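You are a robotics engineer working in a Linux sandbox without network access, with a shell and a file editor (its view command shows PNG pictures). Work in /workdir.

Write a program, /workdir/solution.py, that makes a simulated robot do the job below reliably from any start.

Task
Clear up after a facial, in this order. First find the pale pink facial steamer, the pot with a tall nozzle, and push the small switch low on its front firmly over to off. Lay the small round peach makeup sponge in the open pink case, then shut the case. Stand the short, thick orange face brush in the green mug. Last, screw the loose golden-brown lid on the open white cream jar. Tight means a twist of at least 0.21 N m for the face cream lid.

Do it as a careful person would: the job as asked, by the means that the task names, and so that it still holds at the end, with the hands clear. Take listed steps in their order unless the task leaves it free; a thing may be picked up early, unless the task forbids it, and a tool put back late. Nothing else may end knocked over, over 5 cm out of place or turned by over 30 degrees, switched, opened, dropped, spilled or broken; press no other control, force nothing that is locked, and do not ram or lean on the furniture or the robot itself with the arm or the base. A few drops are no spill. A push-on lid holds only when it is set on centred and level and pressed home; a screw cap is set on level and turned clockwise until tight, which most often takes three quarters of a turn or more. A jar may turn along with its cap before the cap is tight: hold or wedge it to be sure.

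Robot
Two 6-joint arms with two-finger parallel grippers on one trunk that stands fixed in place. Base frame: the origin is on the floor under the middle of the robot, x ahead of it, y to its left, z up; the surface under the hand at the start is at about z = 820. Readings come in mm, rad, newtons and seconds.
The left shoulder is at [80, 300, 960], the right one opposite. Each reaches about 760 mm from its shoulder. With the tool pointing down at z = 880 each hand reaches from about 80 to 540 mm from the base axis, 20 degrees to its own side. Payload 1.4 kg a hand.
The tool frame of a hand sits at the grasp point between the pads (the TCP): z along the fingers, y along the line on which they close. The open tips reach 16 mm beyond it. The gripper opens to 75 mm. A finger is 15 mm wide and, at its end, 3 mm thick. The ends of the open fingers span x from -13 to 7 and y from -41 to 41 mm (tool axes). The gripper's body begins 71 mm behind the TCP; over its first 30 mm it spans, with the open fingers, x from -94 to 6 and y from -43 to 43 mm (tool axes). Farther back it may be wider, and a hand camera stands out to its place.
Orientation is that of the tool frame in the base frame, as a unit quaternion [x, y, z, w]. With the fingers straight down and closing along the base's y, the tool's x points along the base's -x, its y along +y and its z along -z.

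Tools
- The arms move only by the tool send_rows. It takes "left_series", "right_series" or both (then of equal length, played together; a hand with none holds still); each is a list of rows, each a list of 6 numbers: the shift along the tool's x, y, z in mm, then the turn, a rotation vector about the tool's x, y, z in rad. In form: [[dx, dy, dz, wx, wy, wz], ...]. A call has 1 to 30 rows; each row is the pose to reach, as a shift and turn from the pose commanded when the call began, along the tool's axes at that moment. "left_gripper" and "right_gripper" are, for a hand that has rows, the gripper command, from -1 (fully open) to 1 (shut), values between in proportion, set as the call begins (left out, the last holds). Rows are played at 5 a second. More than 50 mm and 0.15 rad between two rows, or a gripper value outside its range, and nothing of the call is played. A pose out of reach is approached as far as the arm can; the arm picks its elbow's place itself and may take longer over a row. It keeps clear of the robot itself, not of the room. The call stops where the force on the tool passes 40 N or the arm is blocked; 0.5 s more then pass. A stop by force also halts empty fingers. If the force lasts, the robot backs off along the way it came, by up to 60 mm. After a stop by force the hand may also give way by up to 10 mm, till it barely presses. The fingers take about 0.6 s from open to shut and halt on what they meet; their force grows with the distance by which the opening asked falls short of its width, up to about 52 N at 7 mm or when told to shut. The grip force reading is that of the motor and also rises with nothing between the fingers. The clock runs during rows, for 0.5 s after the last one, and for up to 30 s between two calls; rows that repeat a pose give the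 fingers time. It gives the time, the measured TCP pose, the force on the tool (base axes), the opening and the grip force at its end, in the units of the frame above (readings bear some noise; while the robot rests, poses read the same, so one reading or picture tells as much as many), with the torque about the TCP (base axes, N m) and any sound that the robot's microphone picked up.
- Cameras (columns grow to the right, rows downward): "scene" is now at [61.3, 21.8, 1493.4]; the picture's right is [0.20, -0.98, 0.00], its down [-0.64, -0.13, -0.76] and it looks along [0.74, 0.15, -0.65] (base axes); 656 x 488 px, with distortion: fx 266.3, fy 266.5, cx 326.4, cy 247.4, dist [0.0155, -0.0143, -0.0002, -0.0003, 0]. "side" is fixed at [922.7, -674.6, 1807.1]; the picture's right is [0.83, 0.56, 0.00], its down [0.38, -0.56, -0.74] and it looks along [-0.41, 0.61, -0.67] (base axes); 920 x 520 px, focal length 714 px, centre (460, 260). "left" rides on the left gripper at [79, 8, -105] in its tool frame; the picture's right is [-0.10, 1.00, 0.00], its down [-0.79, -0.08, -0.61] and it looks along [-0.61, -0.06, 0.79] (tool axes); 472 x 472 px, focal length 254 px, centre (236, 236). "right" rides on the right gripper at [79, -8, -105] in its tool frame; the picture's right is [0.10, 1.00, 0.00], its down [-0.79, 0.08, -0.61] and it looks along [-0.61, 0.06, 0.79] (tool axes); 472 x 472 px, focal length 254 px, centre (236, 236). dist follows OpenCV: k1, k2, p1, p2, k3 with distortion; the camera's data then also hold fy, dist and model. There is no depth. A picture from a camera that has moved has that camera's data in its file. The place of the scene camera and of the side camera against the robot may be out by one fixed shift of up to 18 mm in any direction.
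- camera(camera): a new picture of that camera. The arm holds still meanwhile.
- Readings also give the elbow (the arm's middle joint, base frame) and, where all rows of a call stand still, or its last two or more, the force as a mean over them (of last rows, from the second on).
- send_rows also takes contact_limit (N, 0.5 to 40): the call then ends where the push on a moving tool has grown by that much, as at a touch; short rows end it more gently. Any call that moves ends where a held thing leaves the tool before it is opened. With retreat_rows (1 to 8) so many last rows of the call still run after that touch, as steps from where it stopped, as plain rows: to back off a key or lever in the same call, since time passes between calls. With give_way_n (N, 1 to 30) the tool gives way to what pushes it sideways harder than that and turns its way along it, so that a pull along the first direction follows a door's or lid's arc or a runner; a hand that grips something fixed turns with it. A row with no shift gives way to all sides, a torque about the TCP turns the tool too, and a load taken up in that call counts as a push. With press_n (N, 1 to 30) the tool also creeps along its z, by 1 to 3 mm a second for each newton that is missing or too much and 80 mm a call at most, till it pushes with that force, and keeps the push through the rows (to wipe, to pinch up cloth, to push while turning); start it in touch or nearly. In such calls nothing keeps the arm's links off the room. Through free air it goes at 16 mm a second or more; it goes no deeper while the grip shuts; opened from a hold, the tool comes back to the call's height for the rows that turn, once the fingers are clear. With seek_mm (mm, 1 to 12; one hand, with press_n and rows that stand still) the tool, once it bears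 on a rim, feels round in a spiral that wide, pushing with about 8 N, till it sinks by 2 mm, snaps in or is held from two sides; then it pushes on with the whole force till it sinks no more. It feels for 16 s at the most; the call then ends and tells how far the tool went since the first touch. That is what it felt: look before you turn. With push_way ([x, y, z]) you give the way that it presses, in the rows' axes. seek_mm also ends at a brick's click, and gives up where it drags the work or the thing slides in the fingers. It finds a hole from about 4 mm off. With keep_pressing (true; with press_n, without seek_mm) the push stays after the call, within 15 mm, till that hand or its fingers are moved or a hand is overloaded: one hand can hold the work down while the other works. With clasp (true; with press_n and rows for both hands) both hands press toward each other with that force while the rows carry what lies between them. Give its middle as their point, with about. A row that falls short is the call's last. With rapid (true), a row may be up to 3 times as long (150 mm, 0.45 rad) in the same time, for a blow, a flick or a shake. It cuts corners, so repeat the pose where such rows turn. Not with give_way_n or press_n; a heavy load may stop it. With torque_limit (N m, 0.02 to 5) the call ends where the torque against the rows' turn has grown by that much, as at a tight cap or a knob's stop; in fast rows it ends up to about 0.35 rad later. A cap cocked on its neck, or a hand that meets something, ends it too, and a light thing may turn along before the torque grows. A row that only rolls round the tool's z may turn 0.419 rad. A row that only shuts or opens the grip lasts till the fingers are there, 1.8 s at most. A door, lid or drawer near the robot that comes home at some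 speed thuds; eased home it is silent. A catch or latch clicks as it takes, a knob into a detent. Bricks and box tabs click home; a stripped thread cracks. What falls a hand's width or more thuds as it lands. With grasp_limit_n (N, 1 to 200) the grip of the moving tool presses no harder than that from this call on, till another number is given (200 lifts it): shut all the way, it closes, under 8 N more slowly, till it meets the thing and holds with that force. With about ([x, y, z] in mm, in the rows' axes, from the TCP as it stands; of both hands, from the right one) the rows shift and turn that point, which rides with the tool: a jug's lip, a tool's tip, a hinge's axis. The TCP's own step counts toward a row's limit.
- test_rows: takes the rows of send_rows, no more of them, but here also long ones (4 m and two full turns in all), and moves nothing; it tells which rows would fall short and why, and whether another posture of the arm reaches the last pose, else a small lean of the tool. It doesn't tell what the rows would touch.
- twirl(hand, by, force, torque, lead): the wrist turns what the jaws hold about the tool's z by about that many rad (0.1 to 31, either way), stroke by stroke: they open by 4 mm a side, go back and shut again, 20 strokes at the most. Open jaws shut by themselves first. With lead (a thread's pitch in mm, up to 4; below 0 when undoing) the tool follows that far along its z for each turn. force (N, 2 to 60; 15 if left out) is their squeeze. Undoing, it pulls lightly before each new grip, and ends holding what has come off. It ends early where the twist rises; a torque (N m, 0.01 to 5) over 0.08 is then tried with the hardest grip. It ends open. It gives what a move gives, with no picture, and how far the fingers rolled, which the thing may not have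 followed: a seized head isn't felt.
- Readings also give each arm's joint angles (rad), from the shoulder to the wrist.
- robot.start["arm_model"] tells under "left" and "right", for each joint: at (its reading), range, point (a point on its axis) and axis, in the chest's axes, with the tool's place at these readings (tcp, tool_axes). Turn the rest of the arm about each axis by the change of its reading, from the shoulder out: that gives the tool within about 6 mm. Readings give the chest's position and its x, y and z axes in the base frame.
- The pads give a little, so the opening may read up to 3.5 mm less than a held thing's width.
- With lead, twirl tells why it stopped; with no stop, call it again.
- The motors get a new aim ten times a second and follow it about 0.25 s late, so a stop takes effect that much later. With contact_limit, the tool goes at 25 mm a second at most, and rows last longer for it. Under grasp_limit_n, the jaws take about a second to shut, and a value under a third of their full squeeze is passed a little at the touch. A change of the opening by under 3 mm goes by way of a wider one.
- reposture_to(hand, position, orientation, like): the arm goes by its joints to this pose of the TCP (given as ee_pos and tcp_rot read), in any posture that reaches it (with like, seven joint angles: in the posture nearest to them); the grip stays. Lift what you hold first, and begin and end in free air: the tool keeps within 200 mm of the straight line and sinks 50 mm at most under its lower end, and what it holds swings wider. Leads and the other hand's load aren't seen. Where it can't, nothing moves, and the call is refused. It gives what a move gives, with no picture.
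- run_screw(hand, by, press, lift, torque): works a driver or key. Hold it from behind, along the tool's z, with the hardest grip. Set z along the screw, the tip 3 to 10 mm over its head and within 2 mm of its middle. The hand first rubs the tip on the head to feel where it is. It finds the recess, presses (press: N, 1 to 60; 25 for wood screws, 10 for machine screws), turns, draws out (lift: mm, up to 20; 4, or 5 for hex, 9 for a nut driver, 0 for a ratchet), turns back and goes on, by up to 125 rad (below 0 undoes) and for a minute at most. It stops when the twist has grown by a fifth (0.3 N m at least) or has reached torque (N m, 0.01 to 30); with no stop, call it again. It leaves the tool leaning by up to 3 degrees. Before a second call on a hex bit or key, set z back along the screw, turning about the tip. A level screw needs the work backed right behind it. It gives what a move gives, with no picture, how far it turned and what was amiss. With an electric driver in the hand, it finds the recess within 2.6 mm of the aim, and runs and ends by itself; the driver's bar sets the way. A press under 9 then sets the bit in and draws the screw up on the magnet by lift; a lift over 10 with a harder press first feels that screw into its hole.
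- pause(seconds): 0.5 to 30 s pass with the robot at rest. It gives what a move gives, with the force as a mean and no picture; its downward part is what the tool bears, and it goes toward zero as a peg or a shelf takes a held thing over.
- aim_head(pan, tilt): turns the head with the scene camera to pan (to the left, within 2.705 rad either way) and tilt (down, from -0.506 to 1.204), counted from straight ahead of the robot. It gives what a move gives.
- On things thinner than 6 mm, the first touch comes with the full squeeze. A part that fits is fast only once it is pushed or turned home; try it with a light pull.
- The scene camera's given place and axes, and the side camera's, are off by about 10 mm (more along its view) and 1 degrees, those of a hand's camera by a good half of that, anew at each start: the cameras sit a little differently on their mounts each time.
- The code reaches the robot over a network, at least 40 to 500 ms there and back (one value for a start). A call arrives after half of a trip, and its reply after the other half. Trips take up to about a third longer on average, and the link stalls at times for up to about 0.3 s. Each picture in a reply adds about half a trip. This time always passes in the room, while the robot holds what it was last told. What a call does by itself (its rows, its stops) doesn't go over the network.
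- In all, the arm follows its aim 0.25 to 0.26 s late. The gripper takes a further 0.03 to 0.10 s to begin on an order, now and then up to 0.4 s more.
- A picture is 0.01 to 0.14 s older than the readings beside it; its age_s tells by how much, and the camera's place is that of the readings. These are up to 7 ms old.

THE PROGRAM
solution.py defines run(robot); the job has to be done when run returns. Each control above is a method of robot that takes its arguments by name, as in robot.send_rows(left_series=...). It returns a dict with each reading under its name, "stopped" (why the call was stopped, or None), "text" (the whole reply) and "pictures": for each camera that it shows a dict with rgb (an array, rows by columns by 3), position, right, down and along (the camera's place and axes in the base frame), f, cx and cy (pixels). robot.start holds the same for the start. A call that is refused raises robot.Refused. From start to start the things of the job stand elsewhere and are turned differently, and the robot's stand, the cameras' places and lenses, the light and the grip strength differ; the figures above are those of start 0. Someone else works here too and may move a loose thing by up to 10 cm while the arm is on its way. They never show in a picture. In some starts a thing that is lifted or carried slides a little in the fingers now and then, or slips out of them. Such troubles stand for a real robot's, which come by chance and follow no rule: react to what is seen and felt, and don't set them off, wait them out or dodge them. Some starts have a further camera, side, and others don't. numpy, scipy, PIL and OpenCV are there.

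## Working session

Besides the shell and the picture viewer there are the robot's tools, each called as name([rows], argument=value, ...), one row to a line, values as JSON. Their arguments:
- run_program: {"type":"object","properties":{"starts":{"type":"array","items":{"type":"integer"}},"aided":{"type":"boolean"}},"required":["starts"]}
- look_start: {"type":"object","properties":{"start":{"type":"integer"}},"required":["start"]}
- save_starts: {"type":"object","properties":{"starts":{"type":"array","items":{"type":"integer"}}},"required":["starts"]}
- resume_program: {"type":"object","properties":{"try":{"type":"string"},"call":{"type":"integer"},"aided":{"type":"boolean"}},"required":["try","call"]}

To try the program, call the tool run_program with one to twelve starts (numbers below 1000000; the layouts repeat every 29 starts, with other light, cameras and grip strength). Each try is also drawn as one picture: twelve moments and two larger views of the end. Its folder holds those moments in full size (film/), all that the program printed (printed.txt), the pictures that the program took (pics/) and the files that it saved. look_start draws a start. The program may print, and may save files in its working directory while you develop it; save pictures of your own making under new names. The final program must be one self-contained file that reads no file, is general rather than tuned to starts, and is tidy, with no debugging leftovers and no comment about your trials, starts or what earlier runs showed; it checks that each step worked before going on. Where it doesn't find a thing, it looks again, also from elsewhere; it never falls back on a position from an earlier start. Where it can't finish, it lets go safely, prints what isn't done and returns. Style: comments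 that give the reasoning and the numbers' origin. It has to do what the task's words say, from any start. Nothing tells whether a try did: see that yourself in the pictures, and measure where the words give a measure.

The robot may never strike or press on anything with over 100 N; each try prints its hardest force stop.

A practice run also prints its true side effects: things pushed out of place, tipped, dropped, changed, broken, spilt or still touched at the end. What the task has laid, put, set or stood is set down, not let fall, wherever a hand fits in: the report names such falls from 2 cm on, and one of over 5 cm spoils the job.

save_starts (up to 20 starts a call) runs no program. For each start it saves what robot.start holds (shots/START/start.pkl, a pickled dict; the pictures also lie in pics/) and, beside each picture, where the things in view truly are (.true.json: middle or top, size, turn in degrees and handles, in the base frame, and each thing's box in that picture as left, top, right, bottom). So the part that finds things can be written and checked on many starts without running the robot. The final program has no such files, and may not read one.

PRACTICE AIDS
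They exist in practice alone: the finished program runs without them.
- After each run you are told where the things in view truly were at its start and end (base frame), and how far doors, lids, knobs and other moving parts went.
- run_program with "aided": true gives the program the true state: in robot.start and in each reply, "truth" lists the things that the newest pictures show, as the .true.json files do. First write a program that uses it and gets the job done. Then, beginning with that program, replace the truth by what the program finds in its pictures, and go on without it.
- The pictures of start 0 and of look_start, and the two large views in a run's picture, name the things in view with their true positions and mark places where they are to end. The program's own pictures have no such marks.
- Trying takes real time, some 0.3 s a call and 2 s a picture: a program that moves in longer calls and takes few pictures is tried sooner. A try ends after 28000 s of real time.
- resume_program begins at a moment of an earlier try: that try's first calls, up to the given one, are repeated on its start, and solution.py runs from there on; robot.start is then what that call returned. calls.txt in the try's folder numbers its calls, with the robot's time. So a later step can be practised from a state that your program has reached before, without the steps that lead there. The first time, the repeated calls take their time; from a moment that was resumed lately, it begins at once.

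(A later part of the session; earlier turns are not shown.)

```bash
cd /workdir && cat src/g_room.py src/h_bench.py
```

```text
# --------------------------------------------------------------------------------------------------- clearance

def hand_points(width):
    """Points (x, y, z, radius) in the tool frame that cover the fingers, the gripper's body and its camera."""
    rows = []
    for z in (16, 11, 5, -2, -10, -19, -28, -38, -48, -58, -66):
        back = np.interp(z, [-60, -47, -35, -20, 0, 16], [-94, -88, -57, -41, -23, -8])
        thick = np.interp(z, [-66, -12, 16], [31, 7, 2.5])
        across = np.linspace(back, 7, math.ceil((7 - back) / (6 if z > -15 else 14)) + 1)
        rows += [[x, side * (width / 2 + thick), z, 0] for x in across for side in (-1, 1)]
        rows += [[x, side * (width / 2 + thick / 3), z, 0] for x in (back, 7) for side in (-1, 1) if z < -15]
    rows += [[x, y, z, 10] for x in np.linspace(-84, -2, 6) for y in np.linspace(-37, 37, 5) for z in (-70, -90)]
    rows += [[-44, 0, z, 36] for z in (-115, -140, -166)]
    rows += [[x, 0, -120, 10] for x in (5, 25, 45, 65)] + [[87, 0, -114, 27]]
    return np.array(rows, float)


@dataclass
class Solid:
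    """An upright prism with rounded corners, hollow if it has a wall."""
    foot: np.ndarray
    axes: np.ndarray
    half: list
    corner: float
    height: float
    wall: float = 0.0

    def distance(self, points):
        local = (points - self.foot) @ self.axes
        q = abs(local[..., :2]) - self.half + self.corner
        side = norm(np.maximum(q, 0)) + np.minimum(q.max(-1), 0) - self.corner
        if self.wall:
            side = abs(side + self.wall / 2) - self.wall / 2
        above = abs(local[..., 2] - self.height / 2) - self.height / 2
        return np.hypot(np.maximum(side, 0), np.maximum(above, 0)) + np.minimum(np.maximum(side, above), 0)


def solids(name, pose):
    axes = attitude(pose)

    def post(radius, low, high, x=0.0, y=0.0, wall=0.0):
        return Solid(place([x, y, low], pose), axes, [radius] * 2, radius, high - low, wall)

    if name == "case":
        lid_axes = axes @ rot([-pose[6], 0, 0])
        return [Solid(pose[:3], axes, [CASE_L, CASE_W], 16, CASE_H, 3),
                Solid(place(swung([0, -1.5, 36], pose[6]), pose), lid_axes, [CASE_L, CASE_W + 1.5], 16, 4.5)]
    if name == "mug":  # the handle, 35 mm deep and lower than the rim, may point any way
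        return [post(MUG_R, 0, MUG_H, wall=4), post(MUG_R + 35, 0, MUG_H - 12, wall=38)]
    if name == "brush":
        return [post(15.5, 0, 55), post(10.6, 55, 118)]
    if name == "switch":  # its box, the pot, and the nozzle behind that with its overhanging spout
        return [Solid(place([17, -5, 0], pose), axes, [14, 30], 4, 29),
                post(58, 0, 115, 82, -5), post(30, 0, 260, 150, -5), post(45, 190, 260, 125, -5)]
    # A lid reaches down to the counter, for the jar that may be under it.
    return [post({"sponge": SPONGE_R, "lid": LID_R, "jar": JAR_R}[name], min(TABLE - pose[2], 0), HEIGHT[name])]


def gaps(arm, p, R, width, obstacles, load=None, floor=TABLE):
    """For each tool pose, how far arm, hand and load stay from the counter and from each obstacle."""
    cloud = hand_points(width) if load is None else np.vstack([hand_points(width), load])
    _, _, elbow, joint, _ = arm.chain.links(arm.chain.solve(p, R))
    forearm = np.stack([joint + t * (elbow - joint) for t in (0, 0.15, 0.3, 0.5)], 1)
    points = np.concatenate([p[:, None] + cloud[:, :3] @ R.transpose(0, 2, 1), forearm], 1)
    radius = np.append(cloud[:, 3], [48, 42, 38, 38])
    table = np.full((len(p), 1 + len(obstacles)), 100.0)
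    table[:, 0] = (points[..., 2] - floor - radius).min(1)
    for column, solid in enumerate(obstacles, 1):
        near = norm(p[:, :2] - solid.foot[:2]) < 380
        if near.any():
            table[near, column] = (solid.distance(points[near]) - radius).min(1)
    return table


def clearance(*args, **options):
    return gaps(*args, **options).min(1)


def orientations(leans, tilts=(0,), spacing=10):
    """Tool axes for every azimuth: leaned about the closing line, with that line tilted out of level."""
    azimuth, lean, tilt = (a * DEG for a in grid(np.arange(0, 360, spacing), leans, tilts))
    return about_z(azimuth) @ rot(np.outer(tilt, [1, 0, 0])) @ tool_axes(0.0, lean), lean, tilt


def strain(arm, p, R):
    """A cost for postures near the end of the reach or near a joint's stop."""
    q, (bend, slack) = arm.chain.solve(p, R), np.maximum(arm.margins(p, R), 0)
    return 2 * np.exp(-bend / (6 * DEG)) + np.exp(-slack / (8 * DEG)) + 0.15 * (q[..., 4] ** 2 + 0.3 * q[..., 5] ** 2)


def cramped(gap, least, ample):
    """A cost for a gap: endless below the least, none from the ample one on."""
    return np.where(gap < least, np.inf, 3 * np.clip((ample - gap) / (ample - least), 0, 1) ** 2)


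def cheapest(cost, extra, batch=24):
    """The least of cost + extra(indices), and its index.  `extra` is slow and never negative."""
    order, best = np.argsort(cost), (np.inf, 0)
    for first in range(0, len(order), batch):
        chunk = order[first:first + batch]
        chunk = chunk[cost[chunk] < best[0]]
        if not len(chunk):
            break
        total = cost[chunk] + extra(chunk)
        best = min(best, (total.min(), chunk[total.argmin()]))
    return best


class Plan:
    """A tool pose at a thing, and the straight way out of it."""

    def __init__(self, cost=np.inf, arm=None, p=None, R=None, out=None):
        self.cost, self.arm, self.p, self.R, self.out = cost, arm, p, R, out
        self.spot = None  # what the pose hung on when it was planned
        self.sequel = None  # what the step does from there on


def plan_contact(arm, p, R, out, cost, width, obstacles, least=2.0, ample=12.0, floor=TABLE - 8, target=None):
    """The cheapest of some contact poses that the arm reaches, enters with room to spare, and sees on its way in.

    The counter is taken as lower than it is, since fingertips are meant to come near it.
    """
    reachable = arm.reaches(p, R) & arm.reaches(p + out, R)
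    cost = np.where(reachable, cost + strain(arm, p, R) + 0.5 * strain(arm, p + out, R), np.inf)

    def tightness(k):
        gap = clearance(arm, p[k], R[k], width, obstacles, floor=floor)
        for share in (0.25, 0.5, 0.75, 1):
            free = np.flatnonzero(gap >= least)
            gap[free] = np.minimum(gap[free], clearance(arm, (p[k] + share * out[k])[free], R[k][free], width,
                                                        obstacles, floor=floor))
        # A thing does not hide itself, but a look into the case can be barred by its lid, 40 mm from its middle.
        seen, own = (p[k], 45) if target is None else (target, 25)
        eye = p[k] + out[k] + R[k] @ arm.mount[0]
        sight = eye + np.linspace(0.15, 0.8, 8)[:, None, None] * (seen - eye)
        free = np.min([np.full(len(k), 20)] + [solid.distance(sight).min(0) for solid in obstacles
                                              if norm((solid.foot - seen)[..., :2]).min() > own], axis=0)
        return cramped(gap, least, ample) + 3 * np.clip(1 - free / 20, 0, 1)

    total, k = cheapest(cost, tightness)
    return Plan(total, arm, p[k], R[k], out[k]) if total < np.inf else Plan()
# ------------------------------------------------------------------------------------------- the place of work

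OPEN = 75.0
SCENE_SPREAD = np.array([10, 10, 14, 1.2 * DEG, 1.2 * DEG, 1.2 * DEG])  # from the brief
HELD_FREEDOM = np.array([6, 6, 6, 0.06, 0.06, 0.06, 0.001])
Hold = namedtuple("Hold", "height pad width squeeze least most")
THINGS = ("switch", "sponge", "case", "brush", "mug", "lid", "jar")
# For each thing that is carried: the height on it at which it is gripped, the point of the pads (tool x, y, z)
# that is put there, the jaws' opening on the way in, their squeeze, and the openings that mean a hold.
HOLDS = {
    "sponge": Hold(15.0, [0, 0, 7], 72, 3, 12, 56),
    "brush": Hold(98.0, [-4, 0, 2], 50, 25, 10, 33),
    "lid": Hold(7.0, [-1, 0, 11.5], OPEN, 35, 53, 63),
}


class Grip:
    """A thing in the hand.  Its pose is kept as if the hand were still at `frame`, where it took the thing."""

    def __init__(self, name, pose, frame):
        self.name, self.pose, self.frame, self.least = name, pose, frame, HOLDS[name].least

    def in_tool(self, points):
        return (points - self.frame[0]) @ self.frame[1]

    def point(self, height):
        return self.in_tool(place([0, 0, height], self.pose))

    def axis(self):
        return attitude(self.pose)[:, 2] @ self.frame[1]

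    def refit(self, pose, eye):
        """Take a new fit.  The squashed sponge fools it in size and tilt, so for that only a sideways slide counts."""
        if self.name == "sponge":
            was = middle("sponge", self.pose)
            slid, ray = middle("sponge", pose) - was, unit(was - eye)
            slid -= ray * (slid @ ray)
            pose = self.pose + np.append(slid * (norm(slid) > 3), np.zeros(4))
        self.pose = pose

    def cloud(self):
        points = self.in_tool(np.vstack(shape(self.name, self.pose))[::5])
        return np.column_stack([points, np.zeros(len(points))])


class Bench:
    """The two arms and what is known of the things."""

    def __init__(self, robot):
        self.robot, self.belief = robot, Belief()
        self.arms = [Arm(robot, side, self.belief) for side in ("left", "right")]
        self.belief.put("scene", np.zeros(6), SCENE_SPREAD)
        self.known = set()  # things that stand on the counter by themselves, at a place that is known
        self.put_away, self.parked = set(), set()
        self.view, self.seen = None, set()  # the last picture, and what was found in it
        self.tries, self.front, self.homes, self.twist = 0, None, {}, 0.0

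    def __getitem__(self, name):
        return self.belief[name]

    def obstacles(self, *but):
        return [solid for name in self.known - set(but) for solid in solids(name, self[name])]

    # Looking

    def cover(self, view, name):
        """The pixels in which a thing can't show, for the gripper or a nearer thing."""
        def depth(thing):
            return norm(middle(thing, self[thing]) - view.eye[0])

        mask = np.zeros_like(view.blind)
        for other in self.known - {name}:
            ahead = ((np.vstack(shape(other, self[other])) - view.eye[0]) @ view.eye[1][:, 2]).min() > 10
            if name in self.known and ahead and depth(other) < depth(name):
                for hull in hulls(view, other, self[other]):
                    paint(mask, hull)
        return grown(mask, 2) | view.blind

    def spot(self, view, name, wanted):
        """A sighting of a thing at its known place, or as far from it as someone may have shoved it."""
        if not wanted and unit(view.eye[0] - self[name][:3])[2] < 0.35:
            return None  # seen from under 20 degrees, its distance hangs on a pixel
        hidden = self.cover(view, name)
        shown = view.shows(view.project(np.vstack(shape(name, self[name]))), hidden).mean()
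        sighting = find(view, name, self[name], 45, hidden) if shown > 0.25 else None
        if (wanted or shown > 0.8) and merit(sighting) < 1.5:
            other = find(view, name, self[name], 150, hidden, turned=wanted, support=0.6)
            if merit(other) > merit(sighting) + 0.1:
                sighting = other
                if norm(other.pose[3:6] - self[name][3:6]) > 0.6:
                    self.enter(name, other.pose)
        return sighting

    def learn(self, view, camera, eye_of, wanted, lost):
        """Match a picture against all that should show in it.  Returns the names of the things that were seen.

        `lost` things are looked for everywhere, and with each failed try a poorer match will do.
        """
        sightings = [self.spot(view, name, name in wanted) for name in sorted(self.known)]
        for name in lost:
            hinge = self[name][6] if name in self.belief else {"case": 100 * DEG, "switch": ROCKER}.get(name, 0)
            near = np.array([520, 180, self.resting(name), 0, 0, 0, hinge])
            sightings.append(find(view, name, near, 520, view.blind, turned=True, support=0.7 - 0.05 * self.tries))
            if sightings[-1]:
                self.enter(name, sightings[-1].pose)
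        sightings = [s for s in sightings if s]
        sure = {s.name for s in sightings if s.name in wanted or merit(s) > 1.6}
        sightings = self.belief.absorb(camera, eye_of, sightings, sure)
        view.eye, self.view = eye_of(self[camera]), view
        return {s.name for s in sightings}

    def resting(self, name):
        """The height on which a thing stands."""
        return TABLE + SUNK * (name == "lid" and "jar" in self.put_away)

    def enter(self, name, pose):
        """Take note of a thing that has been found."""
        down = lying(pose)
        self.belief.put(name, [*pose[:2], self.resting(name) + 15.5 * down, 0, 92 * DEG * down, *pose[5:]],
                        ON_COUNTER + np.array([0, 0, 3, 0, 0.05, 0, 0]) * down)
        self.known.add(name)

    def overview(self, lost=()):
        """Look with the head's camera, the arms out of its way."""
        for arm in self.arms:
            self.park(arm)
        view = View(self.robot.camera(camera="scene")["pictures"]["scene"])
        position, axes = view.eye

        def eye_of(errors):
            return position + errors[:3], axes @ rot(errors[3:])

        view.eye = eye_of(self["scene"])
        view.balance([])
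        self.front = lambda: counter_edge(view, eye_of(self["scene"]))  # it gains from what is learnt later
        return self.learn(view, "scene", eye_of, (), lost)

    def look(self, arm, *wanted, lost=()):
        """Look with a hand's camera.  A held thing is measured too, and counts as seen only if it is still there."""
        view, seen, grip = arm.view(), set(), arm.held
        if grip:
            view.eye = arm.eye(self[arm.side], grip.frame)
            # The pads keep it centred and square to their closing line; it can slide and swing between them.
            sighting = find(view, grip.name, grip.pose, 40, view.blind, freedom=HELD_FREEDOM)
            if sighting:
                seen = {grip.name}
                grip.refit(sighting.pose, view.eye[0])
            mask = np.zeros_like(view.blind)
            for hull in hulls(view, grip.name, grip.pose):
                paint(mask, hull)
            view.blind, view.eye = view.blind | grown(mask, 3), arm.eye(self[arm.side])
        self.seen = seen | self.learn(view, arm.side, arm.eye, wanted, lost)
        arm.surveyed |= {name for name in self.seen - seen if norm(self[name][:3] - view.eye[0]) < 360}
        return self.seen

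    # Moving about

    def posture(self, arm, swing, radius=300.0, height=1030.0):
        """A raised posture, drawn in, with the arm's plane swung away from straight ahead to its own side."""
        azimuth = math.copysign(swing, arm.chain.foot[1])
        return np.append((arm.chain.foot + radius * heading(azimuth))[:2], height), tool_axes(azimuth, 12 * DEG)

    def park(self, arm):
        if arm not in self.parked:
            self.travel(arm, *self.posture(arm, 0))
            arm.follow([arm.angles(), arm.chain.solve(*self.posture(arm, 85 * DEG, 255))])
            self.parked.add(arm)

    def travel(self, arm, p, R, width=None):
        """Go to a pose by the lowest way that keeps clear of the things.  Only one arm is out at a time."""
        if arm in self.parked:
            for other in self.arms:
                self.park(other)
            arm.follow([arm.angles(), arm.chain.solve(*self.posture(arm, 0))])
            self.parked.remove(arm)
        load, obstacles = arm.held and arm.held.cloud(), self.obstacles()

        def room(q):  # the counter counts as 35 mm higher, for low clutter that isn't looked for
            return gaps(arm, *arm.chain.pose(q), max(arm.width, width or 0), obstacles, load, TABLE + 35)

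        def raised(p, R):
            inward = unit((arm.chain.foot - p) * [1, 1, 0])
            for height in (0, 35, 70, 110, 160):
                spots = p + height * (UP + np.outer([0, 0.3, 0.6, 1, 1.5], inward))
                reached = arm.reaches(spots, np.tile(R, (len(spots), 1, 1))) | (height == 0)
                if reached.any():
                    yield height, arm.chain.solve(spots[reached.argmax()], R)

        ups, downs = list(raised(*arm.pose())), list(raised(p, R))
        start, end = ups[0][1], downs[0][1]
        first, last = room(np.array([start, end])) - 3
        ways = sorted(((h0 + h1, [start, a, b, end]) for h0, a in ups for h1, b in downs), key=lambda way: way[0])
        for demand in (1.0, 0.5, 0.2):
            for _, corners in ways:
                q = polyline(corners, 0.04)
                track = arm.chain.pose(q)[0][:, None]
                # 30 mm of room are asked for, but less near the ends, which may lie close to things.
                need = np.minimum(first + 0.25 * norm(track - track[0]), last + 0.25 * norm(track - p))
                if (room(q) >= np.minimum(need, demand * np.minimum(need, 30))).all():
                    return arm.follow(corners, (0.7 if arm.held else 1.0) * (0.5 + demand / 2), width=width)
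        raise Trouble("there is no clear way for the hand")

    def inspect(self, point, distance=130.0, arms=None):
        """Bring a hand to where its camera looks down on a point, and return that arm."""
        leans, rolls, spans = grid(np.arange(-10, 61, 10) * DEG, np.arange(-90, 91, 30) * DEG, [0, 40, 80])
        plans = []
        for arm in arms or self.arms:
            R = tool_axes(math.atan2(*(point - arm.chain.foot)[1::-1]), leans, rolls)
            cost = 2 * leans ** 2 + 0.3 * rolls ** 2 + spans / 60 + 0.7 * (arm in self.parked)
            least = 20 if arm.surveyed else 45  # an arm that has seen nothing yet may be 25 mm off its readings
            plans.append(plan_contact(arm, point - (distance + spans[:, None]) * R[:, :, 2], R, np.zeros((len(R), 3)),
                                      cost, OPEN, self.obstacles(), least, least + 20, target=point))
        plan = min(plans, key=lambda plan: plan.cost)
        if plan.cost == np.inf:
            raise Trouble("there is no place to look from")
        self.travel(plan.arm, plan.p, plan.R, None if plan.arm.held else OPEN)
        return plan.arm

    def survey(self, arm, *names):
        """Look from above at those things that an arm has not yet seen from near by."""
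        for name in names:
            if name in self.known and name not in arm.surveyed:
                if name not in self.look(self.inspect(self[name][:3], 170, [arm]), name):
                    raise Lost(name)
                arm.surveyed.add(name)

    def search(self, *names):
        """Look for those things whose places are not known, also from elsewhere.  Returns what is still missing."""
        def missing():
            return [name for name in names if name not in self.known]

        for pan, tilt in ((0.3, 0.9), (0.0, 0.75)):
            if missing():
                self.robot.aim_head(pan=pan, tilt=tilt)
                self.belief.fade("scene", 0.7, 0.7 * SCENE_SPREAD)  # part of its error turns with the head
                self.overview(lost=[name for name in THINGS if name not in self.known | self.put_away])
        for x, y in ((520, 200), (480, 420), (660, 200), (500, 0), (400, 200), (620, 400), (620, -30), (480, -200)):
            if missing():
                self.look(self.inspect(np.array([x, y, TABLE]), 200), lost=missing())
        return missing()

    def need(self, *names):
        for name in self.search(*names):
            raise Lost(name)
```

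```bash
cd /workdir && cat dev/p8.py dev/plan7.py dev/plan6.py dev/fault.py dev/full.py build.sh
```

```text
from plan7 import *
w=np.array([400.,0]); ch=orientations(np.arange(-30,51,5)); anyw=orientations(np.arange(-40, 56, 5), np.arange(-16, 17, 8), 6)
for i,b,C in lying_cases(int(sys.argv[1]),int(sys.argv[2])):
    t=time.time(); o=f"{i} {b['brush'][:2].round()} {round(b['brush'][5]/DEG)} mug {norm(middle('brush',b['brush'])[:2]-b['mug'][:2]):.0f}"
    p=plan_pick(b,'brush',ch,plan_brush_drop)
    if p.cost==np.inf:
        p=plan_pick(b,'brush',anyw,lambda *a: plan_set_down(*a,w)); o+=' relay '+show(p)
        if p.cost<np.inf:
            o+=str(worst(b,[(p,50)],C))
            g=Grip('brush',b['brush'],(p.p,p.R)); q=plan_set_down(b,p.arm,g,w); at=q.p+q.R@g.point(0); ax=q.R@g.axis(); turn=math.atan2(ax[1],ax[0])
            b.enter('brush',[*at,0,92*DEG,turn,0]); o+=f' to {at[:2].round()} {turn/DEG:.0f}'; p=plan_pick(b,'brush',ch,plan_brush_drop)
    o+=' pick '+show(p)
    if p.cost<np.inf:
        g=Grip('brush',b['brush'],(p.p,p.R)); q=plan_brush_drop(b,p.arm,g); o+=f' drop {show(q)} tilt {math.degrees(math.acos((q.R@g.axis())[2])):.0f}{worst(b,[(p,50),(q,36)],C)}'
    print(o,f'{time.time()-t:.1f}s')
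from plan6 import *
def lying_cases(n,seed=0):
    rng=np.random.default_rng(seed)
    for k in range(n):
        i=k%29; b=bench_of(i); b.known.discard('sponge'); b.belief.put('case',np.append(b['case'][:6],0),ON_COUNTER); C=clutter(b)
        while 1:
            c=b['brush'][:3]+rng.uniform(0,1)*(b['mug'][:3]-b['brush'][:3])+np.append(rng.normal(0,50,2),0); turn=rng.uniform(0,6.28)
            q=np.array([*(c-heading(turn)*59)[:2],TABLE+15.5,0,92*DEG,turn,0]); pts=np.vstack(shape('brush',q))
            if pts[:,0].min()>b.front()+10 and min(s.distance(pts).min() for s in [x for x in b.obstacles('brush') if x.wall!=38]+[s for _,s in C])>3: break
        b.enter('brush',q); yield i,b,C
if __name__=='__main__':
    print(np.degrees(bench_of(0).arms[0].chain.limits).round().tolist())
    for i,b,C in lying_cases(20):
        t=time.time(); p=plan_pick(b,'brush',orientations(np.arange(-40,51,5)),plan_brush_drop)
        print(i,b['brush'][:2].round(),round(b['brush'][5]/DEG),f'{p.cost:.1f}',f'{time.time()-t:.1f}s',end=' | ')
from plan4 import *
MINE=('makeup sponge','silicone face brush','face cream','tooth mug','mint mug','travel soap','steamer','facial steamer')
_all={}
for j in range(58):
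    sw=start_truth(j)['switch'][:2]
    for f in glob.glob(f'/workdir/shots/{j}/pics/*.true.json'):
        for t in json.load(open(f))['things']:
            if 'centre' in t and 'size' in t and not t['name'].startswith(MINE) and t['centre'][2]>815 and t['centre'][2]<1050:
                c=np.array(t['centre'],float); c[:2]-=sw; _all[(t['name'],round(c[1]/30))]=(c,t['size'],t.get('yaw',0))
def clutter(b):
    sw=b['switch'][:2]
    return [(n,Solid(np.array([*(c[:2]+sw),c[2]-s[2]/2]),about_z(y*DEG),[s[0]/2,s[1]/2],2,s[2])) for (n,_),(c,s,y) in _all.items()]
def worst(b,plans,C):
    w=(99,'')
    for p,width in plans:
        P=np.array([p.p,p.p+.5*p.out,p.p+p.out]+[p.p+s for s in (p.sequel if isinstance(p.sequel,list) else [])]); g=gaps(p.arm,P,np.tile(p.R,(len(P),1,1)),width,[s for n,s in C])[:,1:].min(0)
        w=min(w,(round(g.min()),C[g.argmin()][0]))
    return w if w[0]<20 else ''
if __name__=='__main__':
  seed=int(sys.argv[1]); rng=np.random.default_rng(seed)
  if not seed: print(sorted((n,c.round().tolist(),s) for (n,_),(c,s,y) in _all.items() if c[0]<40))
  for i in (map(int,sys.argv[2:]) if sys.argv[2:] else range(29)):
    b=bench_of(i); t=time.time(); C=clutter(b); o=f'{i:2d}'
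    if seed:
        n=rng.choice(['sponge','case','case','brush','mug','lid','jar'])
        while 1:
            q=b[n].copy(); q[:3]+=rng.uniform(30,100)*heading(rng.uniform(0,6.3)); pts=np.vstack(shape(n,q))
            if q[0]>b.front()+50 and min(s.distance(pts).min() for s in b.obstacles(n)+[s for _,s in C])>10: break
        b.enter(n,q); o+=f' {n}{q[:2].round()}'
    s,plans=sponge_plans(b); o+=f" sp {max([p.cost for p,_ in plans]) if len(plans) in(2,4) and s[-3:]!='INF' else np.inf:.1f}{'R'*('relay' in s)}{worst(b,plans,C)}"
    b.known.discard('sponge'); p=plan_shut(b); o+=f' shut {p.cost:.1f}'+(str(worst(b,[(p,0)],C)) if p.cost<np.inf else '')
    b.belief.put('case',np.append(b['case'][:6],0),ON_COUNTER)
    p=plan_pick(b,'brush',orientations(np.arange(0,51,5)),plan_brush_drop); o+=f' br {p.cost:.1f}'
    if p.cost<np.inf: o+=str(worst(b,[(p,50),(plan_brush_drop(b,p.arm,Grip('brush',b['brush'],(p.p,p.R))),36)],C))
    b.known.discard('brush')
    p=plan_pick(b,'lid',orientations(np.arange(0,51,5)),plan_lid_seat); o+=f' lid {p.cost:.1f}'
    if p.cost<np.inf: o+=str(worst(b,[(p,75),(plan_lid_seat(b,p.arm,Grip('lid',b['lid'],(p.p,p.R))),70)],C))
    b.known.discard('jar'); b.put_away.add('jar'); b.enter('lid',b['jar'])
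    foot = min((arm.chain.foot for arm in b.arms), key=lambda foot: norm(b["lid"][:2] - foot[:2]))
    goals = foot + NEAR * heading(np.arange(-50, 51, 5) * DEG); goals[:, 0] = np.maximum(goals[:, 0], b.front() + JAR_R + 25)
    goals=goals[np.argsort(norm(goals[:, :2] - b["lid"][:2]) + 6 * norm(goals[:, :2] - foot[:2]))[:7]]
    if norm(b["lid"][:2] - foot[:2]) - norm(goals[0][:2] - foot[:2])>15:
        p=plan_slide(b,goals); o+=f' slide {p.cost:.1f}'
        if p.cost<np.inf: home=b['lid'][:3]; b.enter('lid',standing(*p.sequel[:2])); o+=f' back {plan_slide(b,[home]).cost:.1f}'
    o+=f' r{norm(b["lid"][:2] - foot[:2]):.0f} stroke {plan_stroke(b).cost:.1f}'
    print(o,flush=True)

# ==== dev only: let each carried thing go once
_todo = {'sponge', 'brush', 'lid'}
_follow = Arm.follow
def _follow2(self, corners, pace=1.0, **options):
    if self.held and self.held.name in _todo:
        _todo.discard(self.held.name)
        q = polyline(corners, 0.02); k = max(2, int(len(q) * np.random.default_rng(int(self.q[0] * 1e6) % 1000).uniform(0.1, 0.7)))
        _follow(self, list(q[:k]), pace)
        note('    FAULT', self.held.name, self.pose()[0]); w = self.width
        self.jaws(min(75, max(w + 14, 58 * (self.held.name == 'sponge'))))
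        self.jaws(0); self.jaws(0)
        note('    FAULT did not take'); corners = list(q[k - 1:])
    return _follow(self, corners, pace, **options)
Arm.follow = _follow2
run = _wrap(run)
#!/bin/bash
# usage: build.sh [dev files...]  (no arguments: the final program)
cd /workdir
python3 - "$@" <<'P'
import glob,sys
parts=[open(f).read().strip('\n') for f in sorted(glob.glob('src/[a-z]_*.py'))]
if sys.argv[1:]: parts+=[open('dev/wrap.py').read()]+[open(f).read() for f in sys.argv[1:]]
open('solution.py','w').write('\n\n\n'.join(parts)+'\n')
P
python3 -c "import ast;ast.parse(open('solution.py').read())"
```

```bash
cd /workdir && cat src/a_geom.py src/b_shapes.py src/c_view.py
```

```text
"""Clear up after a facial: steamer off, sponge into its case, case shut, brush into the mug, lid onto the jar.

The scene camera finds the things roughly.  Every picture, the hand cameras' too, is matched against the things'
outlines, and a Kalman filter learns from these matches both where the things stand and how far the cameras and
joints are off their readings.  All planning is done in that corrected frame.  Units are mm, rad and newtons.
"""
import math
from collections import namedtuple
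from contextlib import contextmanager, suppress
from dataclasses import dataclass, replace

import cv2
import numpy as np
from scipy.spatial.transform import Rotation

DEG = math.pi / 180
UP = np.array([0.0, 0.0, 1.0])
TABLE = 820.0  # the counter's height as the brief gives it; the filter absorbs what it is off by


class Trouble(Exception):
    """A step cannot be done, or did not work."""


class Lost(Trouble):
    """A thing is not where it was thought to be, in the hand or on the counter."""

    def __init__(self, name):
        super().__init__(f"the {name} is not where it was expected")
        self.name = name


# ---------------------------------------------------------------------------------------------------- geometry

def unit(v):
    v = np.asarray(v, float)
    return v / (np.linalg.norm(v, axis=-1, keepdims=True) + 1e-12)


def norm(v):
    return np.linalg.norm(v, axis=-1)


def rot(vector):
    return Rotation.from_rotvec(np.asarray(vector, float)).as_matrix()


def rotvec(R):
    return Rotation.from_matrix(R).as_rotvec()


def heading(angle):
    return np.stack([np.cos(angle), np.sin(angle), np.zeros(np.shape(angle))], -1)


def about_z(angle):
    return rot(np.multiply.outer(angle, UP))


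def tool_axes(azimuth, lean=0.0, roll=0.0):
    """Fingers down with the camera behind, rolled about their length, then leaned toward the azimuth."""
    tip = rot(np.multiply.outer(lean, [0.0, -1.0, 0.0]))
    return about_z(azimuth) @ tip @ about_z(roll) @ np.diag([-1.0, 1.0, -1.0])


def grid(*axes):
    return [g.ravel() for g in np.meshgrid(*axes, indexing="ij")]


class Chain:
    """An arm's kinematics in closed form, for any number of poses at once.

    Its own angles are: the swing of the arm's plane, the upper arm's rise, the elbow's bend, the wrist's pitch,
    the wrist's lean out of the plane, and the roll.  The last two axes meet in one point, the wrist.
    """

    def __init__(self, model, chest):
        real = [0, 1, 3, 4, 5, 6]  # the third of the seven joints is a dummy
        point, axis = np.array(model["point"])[real] + chest, unit(np.array(model["axis"])[real])
        tcp = np.array(model["tcp"]) + chest
        axes = Rotation.from_matrix(np.array(model["tool_axes"]).T).as_matrix()
        wrist = point[5] + axis[5] * ((point[4] - point[5]) @ axis[5])
        self.foot = np.array([point[0, 0], point[0, 1], point[1, 2]])
        self.offset = norm(point[1] - self.foot)
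        self.upper, self.fore, self.knuckle = norm(np.diff(np.vstack([point[1:4], wrist]), axis=0))
        self.wrist = axes.T @ (wrist - tcp)
        sign = np.sign([axis[0, 2], -1, 1, 1, axis[4, 0], axis[5, 2]])
        travel = (np.array(model["range"])[real] - np.array(model["at"])[real, None]) * sign[:, None]
        self.limits = np.sort(self.solve(tcp, axes)[:, None] + travel)

    def solve(self, p, R):
        """Angles for a TCP pose.  Where the pose is too far, the elbow is left nearly straight."""
        w = p + R @ self.wrist - self.foot
        swing = np.arctan2(w[..., 1], w[..., 0])
        out, x, z = heading(swing), R[..., 0], R[..., 2]
        pitch = np.arctan2((z * out).sum(-1), -z[..., 2])
        r = norm(w[..., :2]) - self.offset - self.knuckle * np.sin(pitch)
        h = w[..., 2] + self.knuckle * np.cos(pitch)
        cosine = (r ** 2 + h ** 2 - self.upper ** 2 - self.fore ** 2) / (2 * self.upper * self.fore)
        bend = np.arccos(np.clip(cosine, -1, math.cos(10 * DEG)))
        rise = np.arctan2(h, r) + np.arctan2(self.fore * np.sin(bend), self.upper + self.fore * np.cos(bend))
        hinge = out * np.cos(pitch)[..., None] + UP * np.sin(pitch)[..., None]
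        lean = np.arcsin(np.clip((z * np.cross(UP, out)).sum(-1), -1, 1))
        roll = np.arctan2((x * np.cross(z, hinge)).sum(-1), -(x * hinge).sum(-1))
        return np.stack(np.broadcast_arrays(swing, rise, bend, rise - bend - pitch, lean, roll), -1)

    def slack(self, q):
        """How far the angles are from the nearest joint stop."""
        return np.minimum(q - self.limits[:, 0], self.limits[:, 1] - q).min(-1)

    def links(self, q):
        """TCP pose, and the places of the elbow, the pitch joint and the wrist."""
        swing, rise, bend, flex, lean, roll = np.moveaxis(q, -1, 0)
        out = heading(swing)

        def in_plane(angle):
            return out * np.cos(angle)[..., None] + UP * np.sin(angle)[..., None]

        elbow = self.foot + self.offset * out + self.upper * in_plane(rise)
        joint = elbow + self.fore * in_plane(rise - bend)
        hinge, ahead = in_plane(rise - bend - flex), in_plane(rise - bend - flex - math.pi / 2)
        wrist = joint + self.knuckle * ahead
        z = ahead * np.cos(lean)[..., None] + np.cross(UP, out) * np.sin(lean)[..., None]
        x = np.cross(z, hinge) * np.sin(roll)[..., None] - hinge * np.cos(roll)[..., None]
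        R = np.stack([x, np.cross(z, x), z], -1)
        return wrist - R @ self.wrist, R, elbow, joint, wrist

    def pose(self, q):
        return self.links(np.asarray(q))[:2]

    def torques(self, q, point, force):
        """The joint torques (N m) with which a point of the tool exerts a force."""
        p, R = self.pose(np.vstack([q, q + 1e-5 * np.eye(6)]))
        spots = p + R @ point
        return (spots[1:] - spots[0]) @ force / 1e-5 / 1000


# ------------------------------------------------------------------------------------------------------ shapes
# A thing's pose is seven numbers: its foot (x, y, z), two tilts, its turn, and the angle of its hinged part.
# Its shape is a list of convex parts.  The sizes were measured in close pictures.

SPONGE_R, SPONGE_H = 26.8, 27.5
CASE_L, CASE_W, CASE_H = 50.0, 34.0, 35.5  # half length, half width, height; the hinge is on its +y side
HINGE = np.array([0.0, 34.0, 38.0])
BRUSH = [(0, 10.5), (5, 12.3), (27, 15.5), (40, 13.8), (71, 8.0), (81, 8.3), (103, 10.6), (112, 6.1), (118, 1.8)]
MUG_R, MUG_H = 38.0, 98.0
JAR_R, JAR_H, NECK_R = 30.0, 46.2, 26.7
LID_R, LID_H = 29.9, 13.0
SUNK = 38.0  # the lid's lower edge above the counter once its skirt is over the neck; on the rim it is at JAR_H
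PIVOT = np.array([0.0, 0.0, 16.0])  # the steamer's frame sits under its rocker's axle, x pointing into the pot
ROCKER = 9 * DEG  # it leans back by this much while on, and forward while off
CIRCLE = heading(np.linspace(0, 2 * math.pi, 48, endpoint=False))


def lathe(profile):
    """Points on a body of revolution, from (height, radius) pairs."""
    return np.vstack([r * CIRCLE + z * UP for z, r in profile])


def rounded_box(low, high, radius):
    corners = np.stack(grid(*zip(np.add(low, radius), np.subtract(high, radius))), -1)
    ball = lathe([(math.sin(a), math.cos(a)) for a in np.linspace(-1.57, 1.57, 5)])[::4]
    return (corners[:, None] + ball * radius).reshape(-1, 3)


def case_ring(z, inset=0.0, corner=16.5):
    return np.sign(CIRCLE + 1e-9) * [CASE_L - corner, CASE_W - corner, 0] + CIRCLE * (corner - inset) + z * UP


POT = lathe([(2, 53), (20, 57.5), (45, 57), (80, 54), (113, 44)]) + [82.5, -5.3, 0]
PARTS = {
    "sponge": [lathe([(SPONGE_H / 2 * (1 + np.sign(a) * abs(math.sin(a)) ** 1.1), SPONGE_R * math.cos(a) ** 1.1)
                      for a in np.linspace(-1.5, 1.5, 15)])],
    "brush": [lathe(BRUSH[:5]), lathe(BRUSH[4:6]), lathe(BRUSH[5:])],
    "mug": [lathe([(0, 32.5), (3, 34), (MUG_H, MUG_R)])],
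    "lid": [lathe([(0, LID_R), (10.3, LID_R), (11.6, LID_R - 0.4), (LID_H, 26)])],
    "jar": [lathe([(JAR_H, NECK_R)]), lathe([(36, NECK_R), (JAR_H, NECK_R)]),
            lathe([(0, 27.5), (4, JAR_R), (31, JAR_R), (35, 28)])],
    "case": [np.vstack([case_ring(0, 5.4), case_ring(6), case_ring(CASE_H)]),
             np.vstack([case_ring(36, 0.5), case_ring(40.2, 0.5)])],
    "switch": [rounded_box([-4, -10, 6], [1, 10, 25], 0.8), rounded_box([3, -34.7, -0.5], [30.5, 24, 28.5], 5)],
}
HEIGHT = {"sponge": SPONGE_H, "brush": 118, "mug": MUG_H, "lid": LID_H, "jar": JAR_H, "case": 60, "switch": 30}


def attitude(pose):
    return about_z(pose[5]) @ rot([pose[3], pose[4], 0])


def lying(pose):
    return bool(abs(pose[4]) > 1)


def place(points, pose):
    return pose[:3] + np.asarray(points, float) @ attitude(pose).T


def swung(points, angle):
    """Points of the shut case lid, in the case's frame, once it stands open by an angle."""
    return HINGE + (np.asarray(points, float) - HINGE) @ rot([-angle, 0, 0]).T


def shape(name, pose):
    parts = list(PARTS[name])
    if name == "case":
        parts[1] = swung(parts[1], pose[6])
    if name == "switch":
        parts[0] = PIVOT + (parts[0] - PIVOT) @ rot([0, pose[6], 0]).T
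    foot, axes = pose[:3], attitude(pose)
    return [foot + part @ axes.T for part in parts]


def standing(x, y, turn=0.0, hinge=0.0):
    return np.array([x, y, TABLE, 0.0, 0.0, turn, hinge])

# ---------------------------------------------------------------------------------------------------- pictures

# Colours relative to the counter's, on the plane of log(R/G) and log(G/B), where shade makes no difference:
# hue and its tolerance in degrees, least and greatest saturation, least brightness.
COLOURS = {
    "sponge": (20, 22, 0.11, 0.55, 0.35), "brush": (26, 19, 0.36, 9, 0.2), "lid": (68, 26, 0.24, 9, 0.1),
    "mug": (163, 32, 0.13, 9, 0.15), "case": (-20, 24, 0.11, 1.2, 0.2), "pot": (-5, 50, 0.05, 0.7, 0.3),
    "switch": (14, 24, 0.19, 0.8, 0.2), "jar": (0, 999, -1, 0.13, 0.5),
}


def ramp(value, width):
    """A soft step from 0 to 1."""
    return np.clip(0.5 + value / width, 0, 1)


def blur(image, sigma):
    return cv2.GaussianBlur(image, (0, 0), sigma)


def sample(image, pixels):
    pixels = np.asarray(pixels, np.float32)
    flat = pixels.reshape(len(pixels), -1, 2)
    values = cv2.remap(image, flat[..., 0], flat[..., 1], cv2.INTER_LINEAR, borderMode=cv2.BORDER_REPLICATE)
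    return values.reshape(pixels.shape[:-1] + image.shape[2:])


def paint(image, polygon, value=1):
    cv2.fillPoly(image, [np.round(np.clip(polygon, -9e3, 9e3) * 8).astype(np.int32)], value, shift=3)


def grown(mask, pixels):
    return cv2.dilate(mask, cv2.getStructuringElement(cv2.MORPH_ELLIPSE, (2 * pixels + 1,) * 2))


def summit(before, at, after):
    """Where between three samples a peak really lies."""
    return np.clip(0.5 * (before - after) / np.minimum(before - 2 * at + after, -1e-9), -0.5, 0.5)


def camera_pose(picture):
    axes = np.array([picture["right"], picture["down"], picture["along"]]).T
    return np.array(picture["position"], float), Rotation.from_matrix(axes).as_matrix()


class View:
    """A picture with its lens.  `eye` is the camera's place and axes, `blind` marks the robot's own gripper."""

    def __init__(self, picture):
        self.rgb = picture["rgb"].astype(np.float32)
        self.size = np.array(self.rgb.shape[1::-1])
        self.focal = np.array([picture["f"], picture.get("fy", picture["f"])])
        self.centre = np.array([picture["cx"], picture["cy"]]) - 0.5  # counted from the first pixel's middle
        self.distortion = np.array(picture.get("dist", np.zeros(5)), float)
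        self.eye = camera_pose(picture)
        self.blind = np.zeros(self.rgb.shape[:2], np.uint8)

    def project(self, points, eye=None):
        position, axes = eye or self.eye
        local = (np.asarray(points, float) - position) @ axes
        flat = local[..., :2] / np.maximum(local[..., 2:], 5.0)
        r2 = np.minimum((flat * flat).sum(-1, keepdims=True), 2.5)  # the lens formula holds only inside the picture
        return flat * (1 + r2 * (self.distortion[0] + r2 * self.distortion[1])) * self.focal + self.centre

    def cast(self, pixel, height):
        """The point at a given height that a pixel shows."""
        flat = (np.reshape(pixel, (1, 1, 2)) - self.centre) / self.focal
        ray = self.eye[1] @ np.append(cv2.undistortPoints(flat, np.eye(3), self.distortion), 1)
        return self.eye[0] + ray * (height - self.eye[0][2]) / min(ray[2], -1e-3)

    def shows(self, pixels, hidden):
        within = (pixels > 3).all(-1) & (pixels < self.size - 4).all(-1)
        column, row = np.moveaxis(np.clip(np.round(pixels), 0, self.size - 1).astype(int), -1, 0)
        return within & (hidden[row, column] == 0)

    def balance(self, tints):
        """Take out the camera's colour cast, by what is seen of the grey counter within the arms' reach.

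        The cast stays the same from picture to picture, so the median of the camera's `tints` so far is used.
        """
        x, y = grid(np.arange(350, 700, 7), np.arange(-250, 520, 7))
        spots = self.project(np.column_stack([x, y, np.full(len(x), TABLE)]))
        spots = spots[self.shows(spots, self.blind)]
        seen = 4 + (sample(self.rgb, spots) if len(spots) > 100 else self.rgb[self.blind == 0])
        seen = seen[seen[:, 1] >= np.percentile(seen[:, 1], 30)]
        fair = seen[seen.max(1) < max(255, np.percentile(seen.max(1), 3))]  # a burnt-out pixel has lost its tint
        tints.append(np.median(fair / fair[:, 1:2], axis=0) if len(fair) > 20 else np.ones(3))
        level = (self.rgb + 4) / (np.median(tints, axis=0) * np.median(seen[:, 1])).astype(np.float32)
        level = blur(np.where(self.rgb > 252, level.max(-1, keepdims=True), level), 0.8)
        red, green, blue = np.moveaxis(level, -1, 0)
        a, b = np.log(red / green), np.log(green / blue)
        self.hue, self.saturation, self.light = np.arctan2(b, a) / DEG, np.hypot(a, b), level.max(-1)
        # Shadows have edges of brightness only, so colour differences are given more weight.
        self.contrast = np.dstack([level.mean(-1), 2.5 * (red - green), 2.5 * (green - blue)])

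    def colour(self, name):
        """How well each pixel has a thing's colour, from 0 to 1."""
        hue, spread, low, high, dark = COLOURS[name]
        off = abs((self.hue - hue + 180) % 360 - 180)
        return (ramp(spread - off, 10) * ramp(self.saturation - low, 0.05) * ramp(high - self.saturation, 0.06)
                * ramp(self.light - dark, 0.1)).astype(np.float32)
```

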